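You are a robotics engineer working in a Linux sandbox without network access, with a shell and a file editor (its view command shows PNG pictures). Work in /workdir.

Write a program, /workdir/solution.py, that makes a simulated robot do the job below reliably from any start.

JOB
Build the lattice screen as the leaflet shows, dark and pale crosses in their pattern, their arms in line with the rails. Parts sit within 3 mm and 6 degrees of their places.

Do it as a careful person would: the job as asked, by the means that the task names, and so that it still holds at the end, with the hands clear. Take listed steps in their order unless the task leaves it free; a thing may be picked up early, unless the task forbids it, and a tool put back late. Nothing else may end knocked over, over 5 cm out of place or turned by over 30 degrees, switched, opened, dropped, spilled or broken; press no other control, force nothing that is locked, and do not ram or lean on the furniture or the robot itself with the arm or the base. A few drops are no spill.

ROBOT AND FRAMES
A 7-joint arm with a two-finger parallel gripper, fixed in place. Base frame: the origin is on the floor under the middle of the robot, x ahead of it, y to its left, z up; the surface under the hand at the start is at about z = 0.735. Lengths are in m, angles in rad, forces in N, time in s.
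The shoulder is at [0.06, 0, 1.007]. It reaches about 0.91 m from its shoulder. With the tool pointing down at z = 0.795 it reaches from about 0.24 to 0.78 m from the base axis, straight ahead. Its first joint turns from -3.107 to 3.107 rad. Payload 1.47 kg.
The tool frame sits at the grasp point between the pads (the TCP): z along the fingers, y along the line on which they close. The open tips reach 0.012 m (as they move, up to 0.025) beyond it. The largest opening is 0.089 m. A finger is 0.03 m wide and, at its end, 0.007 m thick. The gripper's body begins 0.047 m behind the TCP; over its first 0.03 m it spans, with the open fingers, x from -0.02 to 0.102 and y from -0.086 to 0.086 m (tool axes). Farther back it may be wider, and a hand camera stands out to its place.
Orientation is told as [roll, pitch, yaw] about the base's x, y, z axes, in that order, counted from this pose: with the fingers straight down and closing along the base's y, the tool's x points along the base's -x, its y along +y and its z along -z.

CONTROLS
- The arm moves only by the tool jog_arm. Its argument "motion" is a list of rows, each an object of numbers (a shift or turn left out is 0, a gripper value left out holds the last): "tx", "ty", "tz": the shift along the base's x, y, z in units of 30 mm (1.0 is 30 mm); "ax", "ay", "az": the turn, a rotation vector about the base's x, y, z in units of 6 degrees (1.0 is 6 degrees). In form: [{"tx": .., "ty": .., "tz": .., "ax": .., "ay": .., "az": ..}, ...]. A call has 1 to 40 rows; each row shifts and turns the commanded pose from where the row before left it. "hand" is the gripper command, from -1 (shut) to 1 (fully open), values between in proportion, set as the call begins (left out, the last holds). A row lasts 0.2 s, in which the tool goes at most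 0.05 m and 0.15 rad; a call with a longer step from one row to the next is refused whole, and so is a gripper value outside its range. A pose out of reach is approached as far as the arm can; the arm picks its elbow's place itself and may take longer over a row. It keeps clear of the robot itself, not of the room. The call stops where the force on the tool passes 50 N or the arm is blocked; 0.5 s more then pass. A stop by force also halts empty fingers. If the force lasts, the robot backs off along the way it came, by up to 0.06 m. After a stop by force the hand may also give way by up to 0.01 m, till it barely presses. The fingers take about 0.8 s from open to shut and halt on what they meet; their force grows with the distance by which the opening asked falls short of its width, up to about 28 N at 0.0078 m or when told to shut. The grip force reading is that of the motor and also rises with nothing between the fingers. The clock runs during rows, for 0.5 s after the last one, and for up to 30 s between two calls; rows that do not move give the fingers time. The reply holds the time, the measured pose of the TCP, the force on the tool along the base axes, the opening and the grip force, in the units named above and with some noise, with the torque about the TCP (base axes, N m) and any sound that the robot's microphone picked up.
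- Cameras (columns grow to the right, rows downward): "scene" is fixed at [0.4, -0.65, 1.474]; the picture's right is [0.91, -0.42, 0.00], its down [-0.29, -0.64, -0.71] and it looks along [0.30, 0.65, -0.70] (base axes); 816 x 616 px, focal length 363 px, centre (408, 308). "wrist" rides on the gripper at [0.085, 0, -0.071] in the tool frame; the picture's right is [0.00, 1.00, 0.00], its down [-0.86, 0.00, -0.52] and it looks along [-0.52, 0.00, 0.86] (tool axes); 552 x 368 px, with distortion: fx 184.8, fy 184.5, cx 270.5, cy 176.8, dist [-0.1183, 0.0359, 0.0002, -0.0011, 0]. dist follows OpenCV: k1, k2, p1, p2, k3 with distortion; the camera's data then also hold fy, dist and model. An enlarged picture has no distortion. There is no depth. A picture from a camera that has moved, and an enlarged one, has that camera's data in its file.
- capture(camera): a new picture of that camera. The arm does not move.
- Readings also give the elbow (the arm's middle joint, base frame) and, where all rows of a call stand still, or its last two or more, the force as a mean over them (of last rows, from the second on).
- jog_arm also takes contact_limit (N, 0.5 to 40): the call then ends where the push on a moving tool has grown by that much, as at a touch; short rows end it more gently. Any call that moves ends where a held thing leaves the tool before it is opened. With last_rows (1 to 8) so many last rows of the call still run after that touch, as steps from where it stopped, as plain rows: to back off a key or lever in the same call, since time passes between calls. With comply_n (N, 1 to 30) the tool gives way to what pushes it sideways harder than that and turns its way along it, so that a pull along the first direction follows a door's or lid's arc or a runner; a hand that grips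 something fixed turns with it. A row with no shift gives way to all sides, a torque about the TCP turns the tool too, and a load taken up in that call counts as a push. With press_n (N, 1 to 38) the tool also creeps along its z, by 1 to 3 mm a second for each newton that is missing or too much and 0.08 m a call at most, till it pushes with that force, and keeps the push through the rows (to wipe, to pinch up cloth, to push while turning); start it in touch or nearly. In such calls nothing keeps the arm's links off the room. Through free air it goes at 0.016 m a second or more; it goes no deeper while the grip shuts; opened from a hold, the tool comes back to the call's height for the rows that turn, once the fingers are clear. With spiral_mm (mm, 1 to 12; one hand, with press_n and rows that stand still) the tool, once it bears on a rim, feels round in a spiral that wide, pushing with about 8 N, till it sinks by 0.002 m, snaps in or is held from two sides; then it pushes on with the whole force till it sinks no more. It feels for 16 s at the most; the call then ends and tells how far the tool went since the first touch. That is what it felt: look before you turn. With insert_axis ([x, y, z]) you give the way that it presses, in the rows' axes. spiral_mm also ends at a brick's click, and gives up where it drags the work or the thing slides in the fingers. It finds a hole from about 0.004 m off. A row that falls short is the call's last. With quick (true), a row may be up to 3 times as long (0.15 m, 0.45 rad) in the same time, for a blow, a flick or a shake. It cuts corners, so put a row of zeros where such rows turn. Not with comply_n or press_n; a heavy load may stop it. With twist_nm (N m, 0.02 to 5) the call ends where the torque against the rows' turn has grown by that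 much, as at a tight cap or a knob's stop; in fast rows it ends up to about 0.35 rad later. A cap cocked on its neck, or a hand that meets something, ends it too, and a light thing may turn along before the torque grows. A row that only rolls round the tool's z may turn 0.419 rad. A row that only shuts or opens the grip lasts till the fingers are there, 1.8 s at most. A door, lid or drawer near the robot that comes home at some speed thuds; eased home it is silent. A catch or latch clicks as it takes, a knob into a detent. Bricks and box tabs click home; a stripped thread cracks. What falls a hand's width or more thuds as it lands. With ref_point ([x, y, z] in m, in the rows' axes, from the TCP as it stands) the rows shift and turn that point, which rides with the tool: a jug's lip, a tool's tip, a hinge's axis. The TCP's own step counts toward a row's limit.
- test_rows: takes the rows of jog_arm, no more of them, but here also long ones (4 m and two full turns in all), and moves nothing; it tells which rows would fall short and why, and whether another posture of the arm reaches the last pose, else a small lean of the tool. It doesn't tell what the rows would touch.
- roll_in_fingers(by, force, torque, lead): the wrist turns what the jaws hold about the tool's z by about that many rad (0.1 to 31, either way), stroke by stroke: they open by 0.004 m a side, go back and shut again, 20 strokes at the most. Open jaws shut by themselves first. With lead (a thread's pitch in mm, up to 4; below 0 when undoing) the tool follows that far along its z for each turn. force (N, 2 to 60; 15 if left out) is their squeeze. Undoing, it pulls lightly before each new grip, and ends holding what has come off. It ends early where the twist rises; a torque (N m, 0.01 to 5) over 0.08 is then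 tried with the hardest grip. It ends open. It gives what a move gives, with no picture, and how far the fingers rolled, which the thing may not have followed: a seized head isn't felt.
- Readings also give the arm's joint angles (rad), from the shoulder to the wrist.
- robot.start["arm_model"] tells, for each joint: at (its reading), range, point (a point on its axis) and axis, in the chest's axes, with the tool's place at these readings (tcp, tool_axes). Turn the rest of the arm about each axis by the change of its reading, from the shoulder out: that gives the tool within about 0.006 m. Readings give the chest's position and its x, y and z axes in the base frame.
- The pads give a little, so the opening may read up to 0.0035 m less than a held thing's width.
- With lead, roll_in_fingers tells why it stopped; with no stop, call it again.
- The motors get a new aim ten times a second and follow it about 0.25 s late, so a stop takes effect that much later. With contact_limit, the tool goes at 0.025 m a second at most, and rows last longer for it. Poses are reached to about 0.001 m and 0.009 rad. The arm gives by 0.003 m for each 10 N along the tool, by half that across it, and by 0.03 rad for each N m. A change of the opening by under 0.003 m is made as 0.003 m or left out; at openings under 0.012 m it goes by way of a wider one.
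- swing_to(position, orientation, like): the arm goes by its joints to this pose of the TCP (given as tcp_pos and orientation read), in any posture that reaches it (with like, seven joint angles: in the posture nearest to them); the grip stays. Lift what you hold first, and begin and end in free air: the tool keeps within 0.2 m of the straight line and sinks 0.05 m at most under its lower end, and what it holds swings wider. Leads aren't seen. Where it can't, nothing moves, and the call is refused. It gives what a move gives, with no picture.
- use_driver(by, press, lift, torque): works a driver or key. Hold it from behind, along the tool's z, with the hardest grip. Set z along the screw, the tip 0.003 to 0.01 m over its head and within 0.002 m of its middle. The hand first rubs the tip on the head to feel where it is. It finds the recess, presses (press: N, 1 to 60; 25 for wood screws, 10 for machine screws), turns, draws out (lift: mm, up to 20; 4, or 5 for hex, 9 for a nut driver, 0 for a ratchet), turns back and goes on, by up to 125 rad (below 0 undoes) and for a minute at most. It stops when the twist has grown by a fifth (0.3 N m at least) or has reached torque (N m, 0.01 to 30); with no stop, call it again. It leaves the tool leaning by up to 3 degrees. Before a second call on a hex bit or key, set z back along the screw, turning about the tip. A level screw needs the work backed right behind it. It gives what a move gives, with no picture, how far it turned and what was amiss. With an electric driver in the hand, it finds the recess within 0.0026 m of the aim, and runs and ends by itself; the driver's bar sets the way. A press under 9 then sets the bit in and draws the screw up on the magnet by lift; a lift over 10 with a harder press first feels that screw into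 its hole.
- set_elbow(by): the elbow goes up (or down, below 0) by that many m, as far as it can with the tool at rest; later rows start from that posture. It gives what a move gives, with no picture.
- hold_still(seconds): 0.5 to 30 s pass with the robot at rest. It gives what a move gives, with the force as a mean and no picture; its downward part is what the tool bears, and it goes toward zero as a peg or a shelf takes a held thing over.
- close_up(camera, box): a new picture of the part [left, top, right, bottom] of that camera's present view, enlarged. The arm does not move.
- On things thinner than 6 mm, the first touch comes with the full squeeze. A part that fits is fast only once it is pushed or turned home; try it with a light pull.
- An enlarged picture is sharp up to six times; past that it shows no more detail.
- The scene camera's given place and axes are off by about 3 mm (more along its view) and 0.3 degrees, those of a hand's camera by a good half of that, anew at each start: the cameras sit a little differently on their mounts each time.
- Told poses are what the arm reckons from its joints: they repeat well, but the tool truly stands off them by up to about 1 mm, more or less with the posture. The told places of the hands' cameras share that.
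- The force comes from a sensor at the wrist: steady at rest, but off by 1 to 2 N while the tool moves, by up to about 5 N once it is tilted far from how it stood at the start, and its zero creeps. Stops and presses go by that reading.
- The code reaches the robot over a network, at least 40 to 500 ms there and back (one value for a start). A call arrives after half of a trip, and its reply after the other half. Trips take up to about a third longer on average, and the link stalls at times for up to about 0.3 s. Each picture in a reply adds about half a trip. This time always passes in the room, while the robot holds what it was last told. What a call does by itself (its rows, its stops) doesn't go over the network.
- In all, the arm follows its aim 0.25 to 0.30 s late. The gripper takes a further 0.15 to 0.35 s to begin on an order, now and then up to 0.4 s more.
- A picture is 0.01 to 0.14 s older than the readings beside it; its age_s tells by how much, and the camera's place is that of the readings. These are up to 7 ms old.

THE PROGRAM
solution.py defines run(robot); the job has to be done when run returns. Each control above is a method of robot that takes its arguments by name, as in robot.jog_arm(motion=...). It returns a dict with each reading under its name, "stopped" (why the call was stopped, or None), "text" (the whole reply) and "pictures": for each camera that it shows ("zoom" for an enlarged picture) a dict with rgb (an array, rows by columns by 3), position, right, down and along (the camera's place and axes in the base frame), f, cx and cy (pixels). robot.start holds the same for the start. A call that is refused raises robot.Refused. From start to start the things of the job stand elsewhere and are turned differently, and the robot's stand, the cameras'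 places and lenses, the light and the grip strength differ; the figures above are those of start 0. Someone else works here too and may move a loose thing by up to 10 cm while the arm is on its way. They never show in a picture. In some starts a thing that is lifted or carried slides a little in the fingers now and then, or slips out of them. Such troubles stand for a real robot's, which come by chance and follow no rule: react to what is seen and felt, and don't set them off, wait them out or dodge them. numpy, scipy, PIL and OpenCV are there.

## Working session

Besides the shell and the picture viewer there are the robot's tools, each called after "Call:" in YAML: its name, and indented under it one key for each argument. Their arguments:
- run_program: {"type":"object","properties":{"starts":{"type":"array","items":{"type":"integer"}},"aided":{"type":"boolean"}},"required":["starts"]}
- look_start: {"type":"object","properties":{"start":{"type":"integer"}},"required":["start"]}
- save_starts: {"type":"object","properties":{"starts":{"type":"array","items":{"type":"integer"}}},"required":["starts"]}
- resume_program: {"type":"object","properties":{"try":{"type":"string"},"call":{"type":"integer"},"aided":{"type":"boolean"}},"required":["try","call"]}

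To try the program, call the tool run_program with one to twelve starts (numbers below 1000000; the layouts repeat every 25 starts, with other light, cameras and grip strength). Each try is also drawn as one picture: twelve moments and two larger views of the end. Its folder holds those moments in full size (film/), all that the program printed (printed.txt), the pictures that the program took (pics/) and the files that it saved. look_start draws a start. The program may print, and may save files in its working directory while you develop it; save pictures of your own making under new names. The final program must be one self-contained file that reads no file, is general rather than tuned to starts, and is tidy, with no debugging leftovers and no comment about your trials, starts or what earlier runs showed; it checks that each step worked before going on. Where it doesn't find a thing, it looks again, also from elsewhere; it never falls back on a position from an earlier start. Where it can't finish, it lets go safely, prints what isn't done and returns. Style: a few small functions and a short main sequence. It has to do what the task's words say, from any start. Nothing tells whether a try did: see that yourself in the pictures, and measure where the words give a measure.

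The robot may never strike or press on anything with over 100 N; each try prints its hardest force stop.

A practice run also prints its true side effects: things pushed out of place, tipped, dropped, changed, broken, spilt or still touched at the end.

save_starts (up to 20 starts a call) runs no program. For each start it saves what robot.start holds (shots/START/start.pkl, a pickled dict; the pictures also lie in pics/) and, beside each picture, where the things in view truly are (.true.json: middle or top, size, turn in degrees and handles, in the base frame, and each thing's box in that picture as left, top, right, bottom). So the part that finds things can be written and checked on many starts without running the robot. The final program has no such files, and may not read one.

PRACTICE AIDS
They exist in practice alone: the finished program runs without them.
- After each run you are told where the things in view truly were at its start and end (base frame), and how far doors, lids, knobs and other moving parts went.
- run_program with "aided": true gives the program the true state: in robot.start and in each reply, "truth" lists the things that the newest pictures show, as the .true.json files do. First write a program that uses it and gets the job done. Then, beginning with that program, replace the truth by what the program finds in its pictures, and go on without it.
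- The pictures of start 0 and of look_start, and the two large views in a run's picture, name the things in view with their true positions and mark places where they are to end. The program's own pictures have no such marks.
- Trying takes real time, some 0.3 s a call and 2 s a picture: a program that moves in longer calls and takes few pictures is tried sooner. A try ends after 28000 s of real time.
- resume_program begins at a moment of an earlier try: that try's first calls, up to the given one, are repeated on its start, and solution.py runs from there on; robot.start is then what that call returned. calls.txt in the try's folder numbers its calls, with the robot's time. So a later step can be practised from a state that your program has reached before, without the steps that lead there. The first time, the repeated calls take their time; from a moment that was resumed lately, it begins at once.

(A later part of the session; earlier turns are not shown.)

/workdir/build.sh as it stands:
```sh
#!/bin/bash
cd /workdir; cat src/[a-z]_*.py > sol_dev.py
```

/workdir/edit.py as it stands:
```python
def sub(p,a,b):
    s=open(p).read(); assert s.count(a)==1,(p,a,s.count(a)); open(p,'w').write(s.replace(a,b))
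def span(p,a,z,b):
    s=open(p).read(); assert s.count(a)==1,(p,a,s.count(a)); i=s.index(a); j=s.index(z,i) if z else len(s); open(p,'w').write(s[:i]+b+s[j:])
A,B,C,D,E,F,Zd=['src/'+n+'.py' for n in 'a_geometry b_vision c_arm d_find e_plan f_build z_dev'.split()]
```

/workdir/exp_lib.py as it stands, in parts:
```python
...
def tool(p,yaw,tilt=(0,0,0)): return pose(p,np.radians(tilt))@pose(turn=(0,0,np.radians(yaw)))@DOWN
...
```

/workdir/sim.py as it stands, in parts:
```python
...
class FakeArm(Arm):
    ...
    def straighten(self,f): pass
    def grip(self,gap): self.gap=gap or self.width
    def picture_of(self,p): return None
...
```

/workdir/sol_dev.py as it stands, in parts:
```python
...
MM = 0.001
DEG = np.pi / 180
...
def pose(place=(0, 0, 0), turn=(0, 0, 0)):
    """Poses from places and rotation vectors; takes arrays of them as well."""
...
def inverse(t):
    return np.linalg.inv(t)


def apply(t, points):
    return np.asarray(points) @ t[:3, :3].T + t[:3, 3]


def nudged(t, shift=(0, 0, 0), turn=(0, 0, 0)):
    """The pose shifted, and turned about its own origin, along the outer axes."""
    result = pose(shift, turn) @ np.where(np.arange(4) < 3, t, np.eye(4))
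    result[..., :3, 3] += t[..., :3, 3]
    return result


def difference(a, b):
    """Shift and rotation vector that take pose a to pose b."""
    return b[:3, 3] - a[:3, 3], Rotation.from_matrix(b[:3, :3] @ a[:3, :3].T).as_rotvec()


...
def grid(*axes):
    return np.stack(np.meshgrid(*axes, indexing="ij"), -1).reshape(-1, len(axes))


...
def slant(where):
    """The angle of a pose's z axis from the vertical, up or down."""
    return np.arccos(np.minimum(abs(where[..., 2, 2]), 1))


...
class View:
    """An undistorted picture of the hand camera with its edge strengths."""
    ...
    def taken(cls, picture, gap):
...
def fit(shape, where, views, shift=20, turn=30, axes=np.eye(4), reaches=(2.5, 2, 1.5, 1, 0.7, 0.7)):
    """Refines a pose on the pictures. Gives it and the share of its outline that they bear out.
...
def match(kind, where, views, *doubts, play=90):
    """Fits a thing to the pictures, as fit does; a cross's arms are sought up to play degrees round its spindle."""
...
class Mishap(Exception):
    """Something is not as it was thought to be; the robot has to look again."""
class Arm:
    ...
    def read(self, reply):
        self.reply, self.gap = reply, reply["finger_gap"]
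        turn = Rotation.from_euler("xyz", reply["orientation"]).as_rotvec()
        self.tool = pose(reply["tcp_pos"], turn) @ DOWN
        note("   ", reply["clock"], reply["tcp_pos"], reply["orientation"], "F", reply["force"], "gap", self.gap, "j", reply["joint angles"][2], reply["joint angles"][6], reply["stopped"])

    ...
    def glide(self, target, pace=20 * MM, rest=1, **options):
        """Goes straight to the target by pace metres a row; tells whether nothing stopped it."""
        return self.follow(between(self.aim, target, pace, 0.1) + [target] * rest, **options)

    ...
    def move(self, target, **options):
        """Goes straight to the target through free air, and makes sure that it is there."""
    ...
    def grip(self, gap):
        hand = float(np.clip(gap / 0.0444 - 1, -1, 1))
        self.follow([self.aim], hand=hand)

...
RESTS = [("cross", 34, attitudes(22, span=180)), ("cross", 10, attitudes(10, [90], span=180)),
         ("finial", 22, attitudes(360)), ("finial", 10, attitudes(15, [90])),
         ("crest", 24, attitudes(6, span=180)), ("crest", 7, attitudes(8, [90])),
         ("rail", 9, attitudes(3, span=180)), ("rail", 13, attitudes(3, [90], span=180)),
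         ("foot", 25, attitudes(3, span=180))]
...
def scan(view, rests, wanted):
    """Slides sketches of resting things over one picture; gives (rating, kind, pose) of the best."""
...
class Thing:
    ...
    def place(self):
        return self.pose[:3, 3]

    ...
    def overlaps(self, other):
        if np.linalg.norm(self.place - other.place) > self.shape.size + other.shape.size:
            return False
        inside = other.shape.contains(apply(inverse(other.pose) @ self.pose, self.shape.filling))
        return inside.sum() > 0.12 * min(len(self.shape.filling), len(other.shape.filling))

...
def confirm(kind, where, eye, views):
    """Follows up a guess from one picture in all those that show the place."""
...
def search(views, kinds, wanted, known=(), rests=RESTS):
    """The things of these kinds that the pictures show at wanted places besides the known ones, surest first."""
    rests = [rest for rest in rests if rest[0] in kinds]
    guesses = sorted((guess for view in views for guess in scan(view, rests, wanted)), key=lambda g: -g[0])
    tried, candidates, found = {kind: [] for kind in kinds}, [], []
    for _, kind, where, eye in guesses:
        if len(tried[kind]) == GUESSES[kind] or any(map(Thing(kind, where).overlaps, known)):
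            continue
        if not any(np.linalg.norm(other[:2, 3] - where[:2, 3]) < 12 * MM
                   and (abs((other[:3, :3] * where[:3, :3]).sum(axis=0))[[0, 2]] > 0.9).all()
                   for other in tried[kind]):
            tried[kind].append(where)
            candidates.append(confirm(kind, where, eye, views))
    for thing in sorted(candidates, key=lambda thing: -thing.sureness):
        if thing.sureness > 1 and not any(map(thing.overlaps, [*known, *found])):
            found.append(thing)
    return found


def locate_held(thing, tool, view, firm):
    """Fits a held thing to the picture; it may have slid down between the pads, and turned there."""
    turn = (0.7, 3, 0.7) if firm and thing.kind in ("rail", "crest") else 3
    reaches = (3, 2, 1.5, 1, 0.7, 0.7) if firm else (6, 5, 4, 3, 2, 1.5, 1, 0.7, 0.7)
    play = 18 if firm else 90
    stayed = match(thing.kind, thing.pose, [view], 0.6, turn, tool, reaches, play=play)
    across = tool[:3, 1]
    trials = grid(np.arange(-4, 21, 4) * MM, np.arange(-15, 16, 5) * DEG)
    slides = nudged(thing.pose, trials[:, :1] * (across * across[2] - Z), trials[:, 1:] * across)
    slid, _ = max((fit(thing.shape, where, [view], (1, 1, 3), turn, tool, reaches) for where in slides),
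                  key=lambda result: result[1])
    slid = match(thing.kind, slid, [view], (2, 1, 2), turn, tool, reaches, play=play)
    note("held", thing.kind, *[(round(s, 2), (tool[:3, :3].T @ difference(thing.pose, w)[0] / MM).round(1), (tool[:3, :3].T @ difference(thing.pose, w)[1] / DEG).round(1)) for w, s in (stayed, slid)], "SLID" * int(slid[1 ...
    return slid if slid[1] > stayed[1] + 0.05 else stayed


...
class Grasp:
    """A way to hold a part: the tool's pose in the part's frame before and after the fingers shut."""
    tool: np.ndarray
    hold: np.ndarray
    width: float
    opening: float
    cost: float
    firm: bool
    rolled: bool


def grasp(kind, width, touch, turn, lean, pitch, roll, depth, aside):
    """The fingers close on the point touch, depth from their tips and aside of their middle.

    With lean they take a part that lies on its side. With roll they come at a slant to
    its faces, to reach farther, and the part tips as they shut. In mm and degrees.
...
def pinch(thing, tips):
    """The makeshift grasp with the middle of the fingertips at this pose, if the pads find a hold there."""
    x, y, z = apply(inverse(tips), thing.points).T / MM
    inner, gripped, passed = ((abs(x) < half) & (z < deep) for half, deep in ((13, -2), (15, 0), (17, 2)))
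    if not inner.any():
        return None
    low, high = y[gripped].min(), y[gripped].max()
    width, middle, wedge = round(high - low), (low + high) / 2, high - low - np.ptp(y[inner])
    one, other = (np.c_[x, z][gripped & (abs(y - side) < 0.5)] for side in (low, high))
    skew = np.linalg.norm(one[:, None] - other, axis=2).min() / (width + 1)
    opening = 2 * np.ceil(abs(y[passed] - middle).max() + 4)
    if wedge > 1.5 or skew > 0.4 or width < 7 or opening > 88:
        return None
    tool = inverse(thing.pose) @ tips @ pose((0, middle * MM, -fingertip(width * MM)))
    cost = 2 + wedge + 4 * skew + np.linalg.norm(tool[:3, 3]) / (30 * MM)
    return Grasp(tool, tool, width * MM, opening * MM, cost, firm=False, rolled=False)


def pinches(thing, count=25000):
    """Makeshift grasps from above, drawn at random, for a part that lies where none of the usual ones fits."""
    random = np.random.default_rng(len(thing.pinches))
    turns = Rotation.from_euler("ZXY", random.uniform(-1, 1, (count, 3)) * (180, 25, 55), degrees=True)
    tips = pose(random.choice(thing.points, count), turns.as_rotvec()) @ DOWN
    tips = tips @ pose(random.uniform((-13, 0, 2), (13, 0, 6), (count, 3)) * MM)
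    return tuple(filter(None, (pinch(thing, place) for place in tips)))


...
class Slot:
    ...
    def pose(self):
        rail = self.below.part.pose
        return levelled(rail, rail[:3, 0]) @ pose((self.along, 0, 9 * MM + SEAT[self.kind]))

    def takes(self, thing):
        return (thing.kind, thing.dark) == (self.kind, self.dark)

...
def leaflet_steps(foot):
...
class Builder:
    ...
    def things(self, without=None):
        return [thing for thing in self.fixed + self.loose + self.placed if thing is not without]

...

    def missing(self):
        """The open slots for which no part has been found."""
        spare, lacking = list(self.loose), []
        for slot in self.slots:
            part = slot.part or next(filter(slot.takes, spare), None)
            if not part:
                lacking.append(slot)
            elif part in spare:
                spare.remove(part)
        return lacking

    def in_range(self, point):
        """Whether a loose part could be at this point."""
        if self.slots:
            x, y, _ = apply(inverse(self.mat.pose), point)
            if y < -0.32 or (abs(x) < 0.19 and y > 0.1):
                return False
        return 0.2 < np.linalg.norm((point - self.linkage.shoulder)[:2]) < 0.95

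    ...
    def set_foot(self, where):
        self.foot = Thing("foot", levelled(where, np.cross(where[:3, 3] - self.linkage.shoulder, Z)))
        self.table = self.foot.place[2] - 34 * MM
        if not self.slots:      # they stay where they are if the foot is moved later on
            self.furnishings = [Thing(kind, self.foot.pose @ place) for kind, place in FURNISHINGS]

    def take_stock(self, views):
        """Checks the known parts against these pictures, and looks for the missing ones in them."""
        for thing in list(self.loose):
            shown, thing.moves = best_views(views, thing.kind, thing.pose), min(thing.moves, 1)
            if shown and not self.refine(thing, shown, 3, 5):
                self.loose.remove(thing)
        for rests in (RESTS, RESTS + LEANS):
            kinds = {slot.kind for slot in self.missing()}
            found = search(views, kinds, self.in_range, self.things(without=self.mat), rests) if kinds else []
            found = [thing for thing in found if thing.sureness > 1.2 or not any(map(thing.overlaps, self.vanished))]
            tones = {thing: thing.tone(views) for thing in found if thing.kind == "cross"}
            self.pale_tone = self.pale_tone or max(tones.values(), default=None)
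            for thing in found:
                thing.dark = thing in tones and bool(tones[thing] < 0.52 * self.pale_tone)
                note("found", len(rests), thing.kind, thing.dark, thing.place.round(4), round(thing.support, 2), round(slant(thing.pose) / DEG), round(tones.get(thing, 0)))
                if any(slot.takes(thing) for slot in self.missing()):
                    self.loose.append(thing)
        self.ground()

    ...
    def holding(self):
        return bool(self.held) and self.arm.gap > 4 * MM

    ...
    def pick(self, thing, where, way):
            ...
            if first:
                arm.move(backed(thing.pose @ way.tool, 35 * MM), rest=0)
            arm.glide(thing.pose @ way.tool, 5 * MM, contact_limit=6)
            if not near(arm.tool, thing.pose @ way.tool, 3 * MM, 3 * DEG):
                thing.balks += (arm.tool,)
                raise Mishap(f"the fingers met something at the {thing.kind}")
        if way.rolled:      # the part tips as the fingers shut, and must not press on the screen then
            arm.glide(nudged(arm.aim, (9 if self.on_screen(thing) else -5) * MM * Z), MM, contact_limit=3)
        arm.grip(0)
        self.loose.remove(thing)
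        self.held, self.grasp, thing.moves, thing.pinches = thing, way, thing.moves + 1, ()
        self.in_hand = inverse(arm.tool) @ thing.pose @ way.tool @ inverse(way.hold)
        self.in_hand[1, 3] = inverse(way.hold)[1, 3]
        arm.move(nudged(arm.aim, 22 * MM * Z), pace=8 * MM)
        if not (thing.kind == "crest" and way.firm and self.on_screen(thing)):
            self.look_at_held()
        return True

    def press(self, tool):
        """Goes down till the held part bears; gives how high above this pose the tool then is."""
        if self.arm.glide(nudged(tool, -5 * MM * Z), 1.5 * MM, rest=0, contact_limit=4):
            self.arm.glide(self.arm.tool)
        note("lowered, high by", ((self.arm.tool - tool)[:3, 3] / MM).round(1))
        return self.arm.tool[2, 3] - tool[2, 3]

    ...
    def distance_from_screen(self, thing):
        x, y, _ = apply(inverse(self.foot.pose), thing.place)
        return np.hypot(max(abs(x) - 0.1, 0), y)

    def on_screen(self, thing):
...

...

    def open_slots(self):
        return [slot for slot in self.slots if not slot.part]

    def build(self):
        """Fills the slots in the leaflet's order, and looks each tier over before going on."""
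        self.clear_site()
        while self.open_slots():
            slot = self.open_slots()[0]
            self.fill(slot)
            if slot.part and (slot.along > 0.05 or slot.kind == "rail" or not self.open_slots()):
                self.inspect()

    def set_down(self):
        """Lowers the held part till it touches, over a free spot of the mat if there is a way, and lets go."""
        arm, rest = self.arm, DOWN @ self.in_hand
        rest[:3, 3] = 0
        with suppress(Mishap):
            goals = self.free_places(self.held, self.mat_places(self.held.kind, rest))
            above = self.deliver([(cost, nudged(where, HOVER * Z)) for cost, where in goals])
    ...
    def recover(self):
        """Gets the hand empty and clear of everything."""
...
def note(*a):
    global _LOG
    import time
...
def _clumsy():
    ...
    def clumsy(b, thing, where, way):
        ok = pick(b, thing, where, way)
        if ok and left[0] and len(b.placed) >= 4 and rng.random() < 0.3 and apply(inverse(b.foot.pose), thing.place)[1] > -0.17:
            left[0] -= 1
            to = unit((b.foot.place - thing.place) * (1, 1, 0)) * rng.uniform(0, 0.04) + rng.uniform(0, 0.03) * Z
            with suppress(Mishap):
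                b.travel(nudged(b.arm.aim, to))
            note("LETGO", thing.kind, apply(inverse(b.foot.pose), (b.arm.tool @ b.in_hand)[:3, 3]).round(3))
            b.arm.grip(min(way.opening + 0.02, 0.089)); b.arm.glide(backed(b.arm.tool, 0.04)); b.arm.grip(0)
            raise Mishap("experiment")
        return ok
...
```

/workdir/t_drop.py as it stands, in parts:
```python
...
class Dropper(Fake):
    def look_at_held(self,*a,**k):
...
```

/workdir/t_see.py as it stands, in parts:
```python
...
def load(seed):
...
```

```bash
cd /workdir; cat > t_1004.py <<'E'
import sys,glob,pickle,numpy as np, sol_dev as S, ut, sim
from sol_dev import *
run='runs/021_start1004'
fs=sorted(glob.glob(f'{run}/pics/*_zoom.png'),key=lambda f:int(f.split('/')[-1].split('_')[0]))
calls=[l.split() for l in open(f'{run}/calls.txt') if 'close_up' in l]
print(len(fs),len(calls))
sel=[f for f,c in zip(fs,calls) if 1000<=int(c[0])<=1058]
View.mount=pose(np.array((0.22,-0.42,1.15))*MM,np.array((0.77,3.56,2.13))*MM)
V=[View.taken(ut.load(f),0.0887) for f in sel]
L=pickle.load(open(f'{run}/lay230.pkl','rb'))
start=pickle.load(open('shots/0/start.pkl','rb')); A=S.Arm; S.Arm=lambda r:sim.FakeArm(start); b=Builder(None); S.Arm=A
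b.set_foot(L[0][1]); b.slots=leaflet_steps(b.foot)
for sl in b.slots[:-1]: sl.part=Thing(sl.kind,sl.pose)
print([(k,T[:3,3].round(3)) for k,T,d in L])
known=b.things(without=b.mat)
rests=[r for r in RESTS if r[0]=='finial']
if len(sys.argv)>1:
    G=sorted((g for v in V for g in scan(v,rests,b.in_range)),key=lambda g:-g[0])
    for i,(r,k,w,eye) in enumerate(G):
        if np.linalg.norm(w[:2,3]-(0.228,0.532))<0.02 and i<2000:
            t=confirm(k,w,eye,V)
            print(i,round(r,3),w[:3,3].round(3),round(slant(w)/DEG),[o.kind for o in known if Thing(k,w).overlaps(o)],'->',t.place.round(4),round(t.support,2),[o.kind for o in known if t.overlaps(o)])
for t in search(V,{'finial'},b.in_range,known): print(t.place.round(4),round(t.sureness,2))
E
python t_1004.py 1
```

```text
530 530
[('foot', array([0.401, 0.479, 0.769])), ('finial', array([0.653, 0.333, 0.769])), ('finial', array([-0.115,  0.912,  0.76 ]))]
1 0.428 [0.227 0.531 0.766] 0 ['rack'] -> [0.2274 0.5323 0.7696] 0.66 []
2 0.414 [0.227 0.532 0.766] 0 ['rack'] -> [0.2273 0.5323 0.7695] 0.6 []
5 0.381 [0.227 0.532 0.766] 0 ['rack'] -> [0.2273 0.5322 0.7695] 0.56 []
7 0.353 [0.23  0.532 0.766] 0 ['rack'] -> [0.2274 0.5323 0.7695] 0.65 []
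8 0.348 [0.229 0.532 0.766] 0 ['rack'] -> [0.2274 0.5323 0.7697] 0.67 []
10 0.345 [0.229 0.532 0.766] 0 ['rack'] -> [0.2274 0.5323 0.7696] 0.66 []
11 0.339 [0.225 0.533 0.766] 0 ['rack'] -> [0.2274 0.5323 0.7696] 0.65 []
14 0.323 [0.227 0.531 0.766] 0 ['rack'] -> [0.2274 0.5323 0.7696] 0.65 []
28 0.269 [0.225 0.531 0.766] 0 ['rack'] -> [0.2281 0.5323 0.7632] 0.39 ['rack']
38 0.254 [0.223 0.531 0.766] 0 ['rack'] -> [0.2274 0.5324 0.769 ] 0.69 []
51 0.25 [0.235 0.521 0.766] 0 ['rack'] -> [0.2337 0.5222 0.785 ] 0.22 []
101 0.227 [0.23  0.531 0.754] 90 ['rack'] -> [0.2284 0.5322 0.7537] 0.25 ['rack']
102 0.227 [0.228 0.533 0.754] 90 ['rack'] -> [0.2311 0.5322 0.7526] 0.36 ['rack']
171 0.21 [0.227 0.529 0.754] 90 ['rack'] -> [0.2247 0.53   0.7715] 0.25 []
191 0.207 [0.229 0.532 0.754] 90 ['rack'] -> [0.2281 0.5326 0.7579] 0.25 ['rack']
198 0.207 [0.245 0.534 0.754] 90 ['rack'] -> [0.2298 0.5335 0.7714] 0.24 []
260 0.2 [0.229 0.528 0.766] 0 ['rack'] -> [0.2274 0.5323 0.7695] 0.68 []
266 0.199 [0.227 0.532 0.754] 90 ['rack'] -> [0.2389 0.5286 0.7422] 0.18 ['rack']
275 0.198 [0.228 0.532 0.754] 90 ['rack'] -> [0.231  0.5322 0.753 ] 0.37 ['rack']
292 0.196 [0.239 0.531 0.754] 90 ['rack'] -> [0.2344 0.5293 0.7646] 0.23 []
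330 0.193 [0.224 0.534 0.754] 90 ['rack'] -> [0.2232 0.5351 0.7523] 0.32 ['rack']
337 0.192 [0.229 0.525 0.754] 90 ['rack'] -> [0.2297 0.5254 0.7599] 0.26 ['rack']
375 0.189 [0.235 0.52  0.754] 90 ['rack'] -> [0.2354 0.5193 0.775 ] 0.15 []
379 0.188 [0.213 0.542 0.766] 0 ['rack'] -> [0.2184 0.539  0.7503] 0.23 ['rack']
427 0.185 [0.214 0.534 0.754] 90 ['rack'] -> [0.215  0.5341 0.7561] 0.16 ['rack']
428 0.185 [0.221 0.536 0.754] 90 ['rack'] -> [0.2272 0.5323 0.7695] 0.58 []
448 0.183 [0.227 0.542 0.754] 90 ['rack'] -> [0.226  0.5403 0.7531] 0.13 ['rack']
452 0.183 [0.223 0.533 0.766] 0 ['rack'] -> [0.2274 0.5322 0.7697] 0.66 []
827 0.164 [0.225 0.515 0.754] 90 ['rack'] -> [0.2132 0.5204 0.7432] 0.15 []
```

```bash
cd /workdir; cat > /tmp/f.py <<'E'
import glob,re,numpy as np
rows=[]
for f in sorted(glob.glob('runs/0[12]*_start*/log.txt')):
    L=open(f).read().split('\n'); pk=None; prev=None
    for i,l in enumerate(L):
        if ' PICK ' in l: pk=l.split(); done=False
        m=re.search(r'F \[(.*?)\] gap ([\d.]+)',l)
        if m:
            F=np.array([float(x) for x in m[1].replace(',',' ').split()]); g=float(m[2])
            if pk and not done and prev is not None and g<prev[1]-0.004 and any('refine' in x for x in L[i-4:i]):
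                rows.append((np.linalg.norm(F-prev[0]),np.linalg.norm(F),f[5:18],pk[2],'firm True' in ' '.join(pk),'rolled True' in ' '.join(pk),round(g,4),F)); done=True
            prev=(F,g)
print(len(rows))
for r in sorted(rows,key=lambda r:-r[0])[:14]: print(*[np.round(x,1) if isinstance(x,np.floating) else x for x in r])
print(np.quantile([r[0] for r in rows],[.5,.9,.99]))
E
python /tmp/f.py; grep -h "held crest" runs/019*/log.txt runs/020*/log.txt runs/021*/log.txt | cut -d' ' -f4- | sed 's/ \+/ /g; s/\[ /[/g' | cut -c1-130 | awk 'NR<=60'
```

```text
1297
16.9 16.8 021_start1000 crest False False 0.046 [10.5 13.1  0.5]
5.0 4.8 020_start79/l rail True False 0.0259 [-1.3 -2.2  4.1]
4.9 6.0 019_start108/ rail False True 0.0272 [-2.7 -1.5  5.2]
4.9 4.0 021_start1000 cross False False 0.0143 [-1.7  1.2  3.4]
4.2 3.9 016_start53/l rail True False 0.0264 [-0.9 -0.4  3.8]
4.1 3.6 020_start108/ rail False True 0.026 [-2.  -1.7  2.5]
4.1 3.8 014_start32/l rail False True 0.0259 [-1.7 -2.1  2.7]
3.9 6.0 013_start8/lo rail False True 0.0272 [-0.8 -2.1  5.6]
3.5 4.1 021_start1008 rail False True 0.0259 [-1.6 -1.4  3.5]
3.5 3.7 020_start108/ rail False True 0.026 [-2.1 -1.6  2.6]
3.1 3.2 017_start59/l rail False True 0.026 [-0.2  0.4  3.2]
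3.0 5.1 021_start1006 rail False True 0.0259 [-0.9 -3.   4. ]
3.0 3.4 013_start1/lo crest False True 0.0141 [-1.8  0.   2.9]
2.9 3.1 020_start183/ rail False True 0.0262 [-0.9  0.1  3. ]
[0.24494897 0.64341708 2.8570627 ]
((0.62), ([-0.2, -0.3, -0.1]), ([0. , -0.2, -0.2])) ((0.64), ([-0.2, -0.4, -0.1]), ([0. , -0.1, -0. ])) 
((0.6), ([-0. , 0.1, -0.1]), ([0.1, -0.3, 0. ])) ((0.59), ([0. , 0.1, -0.3]), ([0.1, -0.3, 0. ])) 
((0.66), ([-0.1, -0. , -0.1]), ([-0. , 0.1, 0. ])) ((0.67), ([-0.2, -0. , -0. ]), ([-0. , 0.1, 0. ])) 
((0.37), ([-0.2, -0.1, -0.1]), ([0.1, -1.5, -0.2])) ((0.62), ([0.3, -0.2, 5.9]), ([0.1, -0.3, -0.1])) SLID
((0.54), ([0.1, 0. , 0.3]), ([-0. , 0.4, 0. ])) ((0.66), ([-0.1, -0. , -0.3]), ([-0.1, -2.2, 0.1])) SLID
((0.6), ([0.1, 0. , 0.3]), ([0.1, -0. , -0.1])) ((0.64), ([0.6, 0. , -1.4]), ([0.2, -3.9, -0.1])) 
((0.56), ([-0.2, -0.1, -0.2]), ([0.1, 0.1, -0.2])) ((0.58), ([0.1, -0.1, -1.7]), ([0.2, -3.3, -0.2])) 
((0.68), ([-0.1, -0.3, 0.3]), ([-0.1, 0. , -0.2])) ((0.71), ([-0.4, -0.4, 0.6]), ([0. , -0.1, -0.1])) 
((0.67), ([-0.2, -0. , -0.3]), ([-0. , -0.1, 0.1])) ((0.67), ([-0.1, -0. , -0.4]), ([-0.1, -0.1, 0.1])) 
((0.68), ([0.1, -0.2, -0. ]), ([0.1, 0.1, -0.2])) ((0.67), ([0.2, -0.2, -0.1]), ([0.1, 0.2, -0.1])) 
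((0.63), ([-0.1, 0. , -0. ]), ([-0. , -0.1, 0.1])) ((0.65), ([-0.1, 0. , -0.9]), ([-0.1, -2.3, 0.1])) 
((0.53), ([0.7, 0.1, 0.4]), ([-0.1, -1.2, 0.6])) ((0.68), ([0.3, 0.2, 2.1]), ([-0.4, -0.1, 0.5])) SLID
((0.67), ([-0. , -0. , -0.2]), ([0.2, 0. , -0.1])) ((0.67), ([0.1, -0.1, -0.4]), ([0.3, -0.1, -0.1])) 
((0.65), ([-0., -0., 0.]), ([0.1, -0.1, -0.2])) ((0.65), ([-0.1, 0. , 0. ]), ([0.2, -0.1, -0.3])) 
((0.44), ([-0. , -0.1, 0.2]), ([0.1, -1.8, -0.2])) ((0.63), ([0. , -0.1, 3.5]), ([0.1, -0.8, -0.2])) SLID
((0.64), ([0. , 0. , 0.2]), ([0., 0., -0.])) ((0.65), ([-0.1, 0. , 0.4]), ([0.1, 0.2, -0. ])) 
((0.67), ([-0.2, -0.1, 0.2]), ([0. , 0.2, -0.1])) ((0.69), ([-0.3, -0.1, 0.4]), ([0. , 0.1, -0.1])) 
((0.66), ([-0.1, -0. , -0.1]), ([0. , -0.1, -0.1])) ((0.67), ([-0.2, -0.1, -0.1]), ([0. , -0.1, -0.1])) 
((0.66), ([0. , -0.3, 0.2]), ([-0.2, 0.2, -0. ])) ((0.67), ([-0.1, -0.4, 0.4]), ([-0.2, 0.1, 0.1])) 
((0.62), ([0.2, 0.2, -0.1]), ([0. , -0.2, 0.1])) ((0.63), ([0.4, 0.2, -0.9]), ([0., -2., 0.])) 
((0.62), ([-0.2, -0.2, 0.1]), ([-0.2, 0. , 0.1])) ((0.63), ([-0.3, -0.2, 0.3]), ([-0.2, -0. , 0.2])) 
((0.64), ([-0.2, -0. , -0.2]), ([-0. , -0.1, -0. ])) ((0.65), ([-0.2, -0. , -0.3]), ([-0. , -0.1, -0. ])) 
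((0.66), ([0.1, -0.1, -0. ]), ([0.1, 0.1, -0.2])) ((0.67), ([0.4, -0.1, -1.2]), ([0.1, -2.5, -0.2])) 
((0.67), ([0.2, 0.3, 0.1]), ([-0. , 0.1, 0.3])) ((0.68), ([0.2, 0.4, 0. ]), ([-0.1, 0.1, 0.2])) 
((0.65), ([-0.3, -0.2, -0. ]), ([-0. , 0. , -0.1])) ((0.67), ([-0.4, -0.2, 0.1]), ([-0. , -0. , -0.1])) 
((0.58), ([-0. , -0.3, -0. ]), ([-0.1, -0. , -0.2])) ((0.6), ([-0. , -0.5, -0.1]), ([-0.1, -0. , -0.1])) 
((0.6), ([-0.3, -0.3, -0.2]), ([-0. , -0.1, -0.2])) ((0.63), ([0.1, -0.5, -1.7]), ([0. , -3.6, -0. ])) 
((0.59), ([0.3, 0. , 0.1]), ([0.1, -0.5, -0. ])) ((0.6), ([0.4, 0. , 0.2]), ([0.1, -0.3, -0.1])) 
((0.75), ([-0.1, 0.3, -0.1]), ([0.2, -0.1, 0. ])) ((0.76), ([-0.1, 0.4, -0.1]), ([0.2, -0.1, -0.1])) 
((0.71), ([0.2, -0.2, 0. ]), ([-0.1, -0.1, -0.1])) ((0.7), ([0.4, -0.3, -0.1]), ([-0.1, -0. , 0.1])) 
((0.67), ([0. , -0.1, 0. ]), ([-0.1, -0. , 0.1])) ((0.68), ([0.1, -0.2, 0. ]), ([-0.2, -0. , 0.2])) 
((0.64), ([-0.2, 0. , -0.1]), ([-0. , -0.9, 0.1])) ((0.65), ([-0.3, 0. , -0. ]), ([-0. , -1. , 0.1])) 
((0.67), ([-0.1, -0.3, -0.1]), ([-0.1, 0. , -0.2])) ((0.7), ([0.2, -0.3, -1.5]), ([-0. , -3.3, -0.1])) 
((0.59), ([0.4, 0.2, 0.2]), ([0. , -0.1, 0.1])) ((0.63), ([0.7, 0.3, -0.9]), ([-0. , -2.5, -0. ])) 
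((0.64), ([0. , -0.3, 0.2]), ([0.1, -0.1, -0.3])) ((0.64), ([-0.1, -0.4, 0.4]), ([0.2, -0.1, -0.2])) 
((0.59), ([-0. , 0.3, -0.1]), ([0.1, 0.2, 0. ])) ((0.64), ([1.4, 0.4, -2.2]), ([0.1, -2.3, -0.1])) 
((0.73), ([0.2, 0. , 0.2]), ([0.2, 0.2, -0.3])) ((0.74), ([0.2, 0.1, 0.2]), ([0.3, 0.2, -0.4])) 
((0.69), ([-0.2, 0.2, 0.1]), ([0.1, 0. , 0. ])) ((0.71), ([-0.4, 0.3, 0.3]), ([0.2, -0.1, -0.1])) 
((0.71), ([-0.3, 0.3, -0.3]), ([0.2, 0. , -0. ])) ((0.73), ([-0.4, 0.4, -0.2]), ([0.2, -0. , -0.2])) 
((0.65), ([-0.1, -0.2, 0.1]), ([0. , -0.3, -0.2])) ((0.66), ([-0.3, -0.2, 0.6]), ([0.1, 0.6, -0.2])) 
((0.64), ([0.2, -0.2, 0.2]), ([0. , -0.1, -0.2])) ((0.64), ([0.2, -0.3, 0.2]), ([0.1, -0.1, -0.2])) 
((0.64), ([-0.3, 0.2, -0.1]), ([0.1, 0.3, 0.2])) ((0.66), ([-0.4, 0.3, -0.1]), ([0.1, 0.2, 0.1])) 
((0.7), ([0.2, 0. , -0.1]), ([-0.1, -0.2, 0.2])) ((0.7), ([0.3, 0. , -0.3]), ([-0.2, -0.2, 0.3])) 
((0.72), ([0.1, 0. , 0.1]), ([-0. , 0.1, 0.1])) ((0.73), ([0. , 0. , 0.2]), ([-0.1, 0.1, 0.1])) 
((0.68), ([0.1, 0.1, 0.2]), ([0.1, 0.1, -0. ])) ((0.73), ([0.9, 0.1, -2.3]), ([0.1, -6.2, -0.1])) SLID
((0.63), ([-0.2, -0.1, -0.1]), ([-0., -0., -0.])) ((0.71), ([-1.3, -0.1, 2.5]), ([-0. , 6.1, -0. ])) SLID
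((0.72), ([0.2, 0. , 0.1]), ([0. , 0.1, -0. ])) ((0.72), ([0.2, 0. , 0.1]), ([0. , 0.1, -0. ])) 
((0.74), ([-0.1, -0.2, 0. ]), ([-0. , -0.1, -0.2])) ((0.74), ([-0.1, -0.3, 0.1]), ([0. , -0.1, -0.2])) 
((0.71), ([0.4, -0.3, 0.1]), ([-0. , -0.1, -0.2])) ((0.71), ([0.4, -0.3, 0. ]), ([0. , -0.1, -0.1])) 
((0.67), ([-0. , 0.1, -0.1]), ([0., -0., 0.])) ((0.66), ([0. , 0.1, -0.1]), ([0., -0., -0.])) 
((0.7), ([-0.1, -0. , -0.1]), ([0.1, -0. , -0.2])) ((0.7), ([-0.1, 0. , -0.1]), ([0.2, -0. , -0.3])) 
((0.65), ([0. , 0.1, 0. ]), ([0.1, 0.2, -0. ])) ((0.65), ([-0. , 0.1, 0.1]), ([0.1, 0.3, -0.1])) 
((0.74), ([0. , -0.1, -0.1]), ([-0. , 0.1, 0. ])) ((0.74), ([0.1, -0.1, -0.2]), ([-0. , 0.1, 0. ])) 
((0.66), ([0.1, 0.1, 0.3]), ([-0. , -0. , 0.1])) ((0.67), ([0. , 0.1, 0.6]), ([-0. , -0.1, 0. ])) 
((0.73), ([-0.2, -0.1, -0.2]), ([-0.3, 0.1, 0.3])) ((0.73), ([-0.2, -0.1, -0.2]), ([-0.4, 0. , 0.4])) 
((0.69), ([-0.2, -0.1, 0.2]), ([-0. , -0.3, -0. ])) ((0.74), ([-0.5, -0.1, 0.7]), ([-0. , 0.2, -0. ])) 
((0.65), ([0.1, -0.2, 0.1]), ([-0., 0., 0.])) ((0.67), ([0.2, -0.3, 0.1]), ([-0. , -0. , 0.1])) 
((0.85), ([0. , -0.3, 0. ]), ([1., 0., -0.])) ((0.85), ([0. , -0.3, 0.1]), ([1.1, 0. , 0.1])) 
((0.72), ([-0.2, -0.2, 0.1]), ([0.1, -0.1, 0. ])) ((0.73), ([-0.4, -0.2, 0.2]), ([0.2, -0.2, 0.1])) 
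((0.53), ([0.2, 0.5, 0. ]), ([0.5, -0.4, 1.7])) ((0.51), ([0.2, 0.8, 0.3]), ([0.1, 0.3, 1.4])) 
```

```bash
cd /workdir; cat > /tmp/e.py <<'E'
from edit import *
# search: guesses may stand in a rack
sub(D,"any(map(Thing(kind, where).overlaps, known)):","any(map(Thing(kind, nudged(where, 5 * MM * Z)).overlaps, known)):")
# held
span(D,'    turn = (0.7, 3, 0.7) if firm and',None,'''    long = firm and thing.kind in ("rail", "crest")
    turn, across = (0.7, 3, 0.7) if long else 3, tool[:3, 1]
    reaches = (3, 2, 1.5, 1, 0.7, 0.7) if firm else (6, 5, 4, 3, 2, 1.5, 1, 0.7, 0.7)
    play = 18 if firm else 90

    def merit(result):      # a long part that is held by its middle seldom turns
        return result[1] - long * 0.02 * abs(difference(thing.pose, result[0])[1] @ across) / DEG

    stayed = match(thing.kind, thing.pose, [view], 0.6, turn, tool, reaches, play=play)
    trials = grid(np.arange(-4, 21, 4) * MM, np.arange(-15, 16, 5) * DEG)
    slides = nudged(thing.pose, trials[:, :1] * (across * across[2] - Z), trials[:, 1:] * across)
    slid, _ = max((fit(thing.shape, where, [view], (1, 1, 3), turn, tool, reaches) for where in slides), key=merit)
    slid = match(thing.kind, slid, [view], (2, 1, 2), turn, tool, reaches, play=play)
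    note("held", thing.kind, *[(round(s, 2), (tool[:3, :3].T @ difference(thing.pose, w)[0] / MM).round(1), (tool[:3, :3].T @ difference(thing.pose, w)[1] / DEG).round(1)) for w, s in (stayed, slid)], "SLID" * int(merit(slid) > merit(stayed) + 0.05))
    return slid if merit(slid) > merit(stayed) + 0.05 else stayed
''')
# grasps
sub(E,'''    firm: bool
    rolled: bool
''','''    firm: bool
    rolled: bool

    @property
    def shut(self):
        """The opening to ask for; fingers that miss a wide part must not sweep on into other things."""
        return self.width - 12 * MM if self.width > 30 * MM else 0
''')
sub(E,"for half, deep in ((13, -2), (15, 0), (17, 2)))","for half, deep in ((12, -2.5), (15, 0), (17, 2)))")
sub(E,"    width, middle, wedge = round(high - low), (low + high) / 2, high - low - np.ptp(y[inner])\n",
      "    width, middle = round(high - low), (low + high) / 2\n    wedge = max(high - y[inner].max(), y[inner].min() - low)\n")
sub(E,"if wedge > 1.5 or skew","if wedge > 1 or skew")
sub(E,"random.uniform((-13, 0, 2), (13, 0, 6), (count, 3))","random.uniform((-12, 0, 2.5), (12, 0, 7), (count, 3))")
# stock
span(F,"    def missing(self):","    def in_range",'''    def open_slots(self):
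        return [slot for slot in self.slots if not slot.part]

    def allot(self, things):
        """The surest of the things for each open slot, as far as there are any."""
        spare, allotted = sorted(things, key=lambda thing: -thing.sureness), {}
        for slot in self.open_slots():
            part = next((thing for thing in spare if slot.takes(thing) and thing not in allotted.values()), None)
            if part:
                allotted[slot] = part
        return allotted

    def missing(self):
        """The open slots for which no part has been found beyond doubt."""
        allotted = self.allot([thing for thing in self.loose if thing.sureness > 1.15])
        return [slot for slot in self.open_slots() if slot not in allotted]

''')
sub(F,'''    def open_slots(self):
        return [slot for slot in self.slots if not slot.part]

    def build(self):''','''    def build(self):''')
sub(F,'''                if any(slot.takes(thing) for slot in self.missing()):
                    self.loose.append(thing)
''','''            self.loose = list(self.allot(self.loose + found).values())
''')
sub(F,"[:2]) < 0.95","[:2]) < 0.92")
sub(F,"return bool(self.held) and self.arm.gap > 4 * MM","return bool(self.held) and self.arm.gap > self.grasp.shut + 4 * MM")
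sub(F,'''        arm.grip(0)
        self.loose.remove(thing)
        self.held, self.grasp, thing.moves, thing.pinches = thing, way, thing.moves + 1, ()
        self.in_hand = inverse(arm.tool) @ thing.pose @ way.tool @ inverse(way.hold)
        self.in_hand[1, 3] = inverse(way.hold)[1, 3]
        arm.move(nudged(arm.aim, 22 * MM * Z), pace=8 * MM)
        if not (thing.kind == "crest" and way.firm and self.on_screen(thing)):
            self.look_at_held()
        return True
''','''        self.lift(thing, way)
        return True

    def lift(self, thing, way):
        """Shuts the fingers on the thing and lifts it, unless they have caught on something else."""
        arm, force = self.arm, np.array(self.arm.reply["force"])
        arm.grip(way.shut)
        self.in_hand = inverse(arm.tool) @ thing.pose @ way.tool @ inverse(way.hold)
        self.in_hand[1, 3] = inverse(way.hold)[1, 3]
        above = nudged(arm.aim, 22 * MM * Z)
        if np.linalg.norm(arm.reply["force"] - force) > 9 or (
                not arm.glide(nudged(arm.aim, 4 * MM * Z), 2 * MM, rest=0, contact_limit=10)):
            thing.balks += (arm.tool,)
            arm.grip(way.opening)
            raise Mishap(f"the {thing.kind} does not come away")
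        self.loose.remove(thing)
        self.held, self.grasp, thing.moves, thing.pinches = thing, way, thing.moves + 1, ()
        arm.move(above, pace=8 * MM)
        if not (thing.kind == "crest" and way.firm and self.on_screen(thing)):
            self.look_at_held()
''')
sub(Zd,"and apply(inverse(b.foot.pose), thing.place)[1] > -0.17:","and apply(inverse(b.foot.pose), thing.place)[1] > -0.17 and b.distance_from_screen(thing) > 0.13:")
E
PYTHONPATH=. python /tmp/e.py; ./build.sh; python t_1004.py; cat t_drop.py t_res.py; grep -n "leaves\|left" runs/02*/log.txt | head -5 | cut -c1-260
```

```text
530 530
[('foot', array([0.401, 0.479, 0.769])), ('finial', array([0.653, 0.333, 0.769])), ('finial', array([-0.115,  0.912,  0.76 ]))]
[0.2274 0.5323 0.7696] 1.93
"""Whole builds with perfect vision, in which held parts fall and come to rest among the others."""
from sim import *
import traceback
def heightmap(b,without):
    H=np.full((1600,1600),b.table,np.float32)
    for t in b.things(without):
        P=t.points; c=np.clip(((P[:,:2]+0.5)/MM).astype(int),0,1599); np.maximum.at(H,(c[:,0],c[:,1]),P[:,2].astype(np.float32))
    return cv2.erode(cv2.dilate(H,np.ones((4,4))),np.ones((3,3)))
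def rest(b,th,xy,rng):
    H=heightmap(b,th); sk=th.shape.points[::2]
    def seat(T):
        P=apply(T,sk); c=np.clip(((P[:,:2]+0.5)/MM).astype(int),0,1599); return nudged(T,(H[c[:,0],c[:,1]]-P[:,2]).max()*Z)
    if th.kind=='rail':
        x=th.pose[:3,0]; R=pose(turn=(np.arctan2(x[1],x[0])+rng.normal()*0.4)*Z)@(LYING if rng.random()<0.15 else np.eye(4))
    else: R=pose(turn=rng.uniform(0,6.28)*Z)@LYING@pose(turn=(rng.uniform(0,6.28) if th.kind=='finial' else 0)*Z)
    T=seat(nudged(R,np.r_[xy,0.8]))
    for i in range(500):
        s=rng.random()**2
        U=seat(nudged(T,rng.normal(size=3)*s*3*MM,rng.normal(size=3)*s*6*MM/th.shape.size))
        if U[2,3]<T[2,3]-0.02*MM: T=U
    return T
class Dropper(Fake):
    def look_at_held(self,*a,**k):
        Fake.look_at_held(self)
        if not a and self.rng.random()<self.p:
            th=self.held; rng=self.rng
            for _ in range(50):
                share=rng.random()**3*0.9
                xy=th.place[:2]*(1-share)+self.foot.place[:2]*share+rng.normal(size=2)*(0.012 if th.kind=='rail' else 0.03)
                T=rest(self,th,xy,rng); q=apply(inverse(self.foot.pose),T[:3,3])
                if q[1]>-0.2 and q[2]<0.02 and np.linalg.norm((T[:3,3]-self.linkage.shoulder)[:2])<0.84: break
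            self.held=None; self.loose.append(Thing(th.kind,T,1,th.dark)); self.drops+=1
            self.story[-1]+=f'!DROP({q[0]:.3f},{q[1]:.3f},{q[2]:.3f},{slant(T)/DEG:.0f})'
            raise Mishap('drop')
    def survey(self):
        self.ground()
        for t in self.loose: t.moves=min(t.moves,1)
        self.arm.gap=0.089; self.arm.tool=self.arm.aim=self.polar(1.6,0.45,1.08,90*DEG)
if __name__=='__main__':
  for seed in eval(sys.argv[1]):
    t=time.time(); b=Dropper(seed%12); b.rng=np.random.default_rng(seed); b.p=0.16; b.drops=0; setbacks=[]; msgs=[]
    while b.open_slots() and len(msgs)<3:
        try: b.survey(); b.build()
        except Exception as m:
            if str(m)!='drop':
                msgs.append(str(m) if isinstance(m,Mishap) else traceback.format_exc())
                pickle.dump(([(t.kind,t.pose,t.dark) for t in [b.foot]+b.loose+[b.held]*bool(b.held)],len(b.placed),seed),open(f'drops/{seed}.pkl','wb'))
                if b.held: msgs.append('HELD'); break
    print(seed,'OK' if not b.open_slots() else 'FAIL',f'{time.time()-t:.0f}s drops',b.drops,'placed',len(b.placed),msgs,*([x for x in b.story if '!' in x] if msgs else []),flush=True)
from t_see import *
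for seed in eval(sys.argv[1]):
    b=load(seed); slot=b.open_slots()[0]; t0=time.time(); msg=''
    try:
        for _ in range(8):
            if slot.part: break
            b.fill(slot)
    except Mishap as m: msg=m
    print(seed,'OK' if slot.part else 'FAIL',msg,f'{time.time()-t0:.0f}s',*b.story,flush=True)
runs/020_start108/log.txt:500:176     811.2 [0.2354, 0.7188, 0.7945] [0.209, 0.016, -0.799] F [-1.1, 0.4, -0.9] gap 0.0 j 0.269 -0.799 stopped in row 4: the held thing left the tool; the commanded pose is now the measured one
runs/020_start108/log.txt:501:176 MISHAP the arm did not reach its aim: stopped in row 4: the held thing left the tool; the commanded pose is now the measured one 
runs/020_start108/log.txt:629:219     1038.5 [0.1291, 0.6843, 0.7959] [-0.004, 0.002, 2.882] F [-0.8, 0.3, -1.6] gap 0.0 j -0.098 1.691 stopped in row 4: the held thing left the tool; the commanded pose is now the measured one
runs/020_start108/log.txt:630:219 MISHAP the arm did not reach its aim: stopped in row 4: the held thing left the tool; the commanded pose is now the measured one 
runs/020_start108/log.txt:895:287     1462.3 [-0.097, 0.7167, 0.7858] [0.002, 0.251, -0.888] F [-0.3, 0.2, -0.7] gap 0.0 j 0.084 -0.55 stopped in row 4: the held thing left the tool; the commanded pose is now the measured one
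```

```bash
cd /workdir; cat runs/02*/log.txt | grep -o "stopped in row.*" | sed 's/[0-9.]\+/N/g' | sort | uniq -c | sort -rn | cut -c1-220 | head
```

```text
    344 stopped in row N: the force on the tool changed by as much as was asked; the commanded pose now lies on the row's line, as far along as the tool got
     10 stopped in row N: the held thing left the tool; the commanded pose is now the measured one 
     10 stopped in row N: the held thing left the tool; the commanded pose is now the measured one
```

```bash
cd /workdir; cat > /tmp/e.py <<'E'
from edit import *
span(F,"    def lift(self, thing, way):","    def press(",'''    def lift(self, thing, way):
        """Shuts the fingers on the thing and lifts it, unless they have caught on something else."""
        arm, force = self.arm, np.array(self.arm.reply["force"])
        arm.grip(way.shut)
        self.in_hand = inverse(arm.tool) @ thing.pose @ way.tool @ inverse(way.hold)
        self.in_hand[1, 3] = inverse(way.hold)[1, 3]
        caught = np.linalg.norm(arm.reply["force"] - force) > 9
        lifted = not caught and arm.glide(nudged(arm.aim, 22 * MM * Z), 5 * MM, contact_limit=10)
        if caught or not (lifted or "left the tool" in arm.reply["stopped"]):
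            thing.balks += (arm.tool,)
            arm.grip(way.opening)
            raise Mishap(f"the {thing.kind} does not come away")
        self.loose.remove(thing)
        self.held, self.grasp, thing.moves, thing.pinches = thing, way, thing.moves + 1, ()
        if not lifted:
            raise Mishap(f"the {thing.kind} has slipped")
        if not (thing.kind == "crest" and way.firm and self.on_screen(thing)):
            self.look_at_held()

''')
sub('sim.py',"def grip(self,gap): self.gap=gap or self.width","def grip(self,gap): self.gap=max(gap,getattr(self,'width',0)) if gap<0.088 else gap")
sub('t_drop.py',"if b.held: msgs.append('HELD'); break","if b.held: msgs.append('HELD'); b.p,p=0,b.p; b.recover(); b.p=p")
E
PYTHONPATH=. python /tmp/e.py; ./build.sh; ls drops; export OMP_NUM_THREADS=1; (timeout 560 python t_res.py "[$(ls drops | sed 's/.pkl//' | grep -v '^\(8\|11\|33\|42\)$' | tr '\n' ',')]" > a.txt 2>&1 &) ; timeout 560 python t_replay.py 021_start1002 021_start1006 021_start1008 021_start1009 > b.txt 2>&1; cat a.txt | cut -c1-200; grep -v "^\(cross\|rail\|crest\)" b.txt | cut -c1-150; awk '/^(cross|rail|crest)/{print $0}' b.txt | awk -F'|' '{print $2}' | awk '{print $(NF-1)}' | sort -n | tail -3
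```

```text
10.pkl
11.pkl
12.pkl
14.pkl
15.pkl
16.pkl
21.pkl
30.pkl
31.pkl
33.pkl
34.pkl
35.pkl
36.pkl
4.pkl
40.pkl
42.pkl
5.pkl
8.pkl
9.pkl
10 OK  29s fin0/8>P0/14 cre*11/2>P11/14 cre*90/4>P0/22 cre0/8>S0/8
12 OK  20s cro*18/4>P2/14 cro*45/4>P45/22 cro0/14>S0/14
14 OK  8s cro*33/8>P60/22 cro0/22>S0/14
15 OK  19s cro*5/4>P4/8 cro*45/4>P45/22 cro0/22>S0/14
16 OK  22s cre*11/2>P11/8 cre*90/4>P0/22 cre0/8>S0/8
21 OK  25s cro*8/8>P10/14 cro*45/4>P45/14 cro0/14>S0/14
30 OK  30s cro*18/4>P8/8 cro*60/4>P30/22 cro0/22>S0/14
31 OK  15s fin0/14>P0/14 cro*44/2>P54/8 cro0/22>S0/14
34 OK  30s cro*12/4>P8/8 cro*30/8>P60/14 cro0/22>S0/14
35 OK  33s fin*0/8>P0/8 fin*45/8>P45/4 fin0/14>S0/8
36 OK  25s fin*14/2>P15/2 fin*45/8>P45/4 fin0/14>S0/8
4 OK  27s fin0/4>P0/14 cro*3/8>P3/14 cro*45/4>P45/22 cro0/22>S0/14
40 OK  10s fin0/4>P0/14 cro*17/2>P60/14 cro0/22>S0/14
5 OK  57s fin*5/4>P5/8 fin*60/8>P30/8 fin0/14>S0/8
9 OK  36s fin*2/2>P5/8 fin*60/8>P30/8 fin0/14>S0/8
021_start1002 82 s 486 MB []
finial False [0.438 0.022 0.765] 0.56 slant 0 yaw 149 | pale turned  107.0 [137.0]
finial False [0.655 0.326 0.765] 0.54 slant 0 yaw 56 | lattice rail 175.0 [-45.0]
021_start1006 114 s 882 MB ['cross']
finial False [0.836 0.291 0.766] 0.53 slant 1 yaw 142 | arched crest 76.9 [-139.0]
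finial False [0.661 0.111 0.766] 0.4 slant 6 yaw 104 | pale turned  81.4 [142.0]
021_start1008 76 s 882 MB []
finial False [0.689 0.312 0.745] 0.56 slant 88 yaw 35 | lattice rail 207.3 [-45.0]
finial False [0.281 0.675 0.766] 0.49 slant 1 yaw 127 | lattice rail 138.7 [-46.0]
021_start1009 127 s 906 MB ['cross', 'finial']
finial False [0.597 0.058 0.766] 0.57 slant 1 yaw 152 | pale turned  86.8 [-90.0]
finial False [0.693 0.334 0.766] 0.36 slant 3 yaw 106 | lattice rail 140.3 [-104.0]
2.4
2.7
6.1
```

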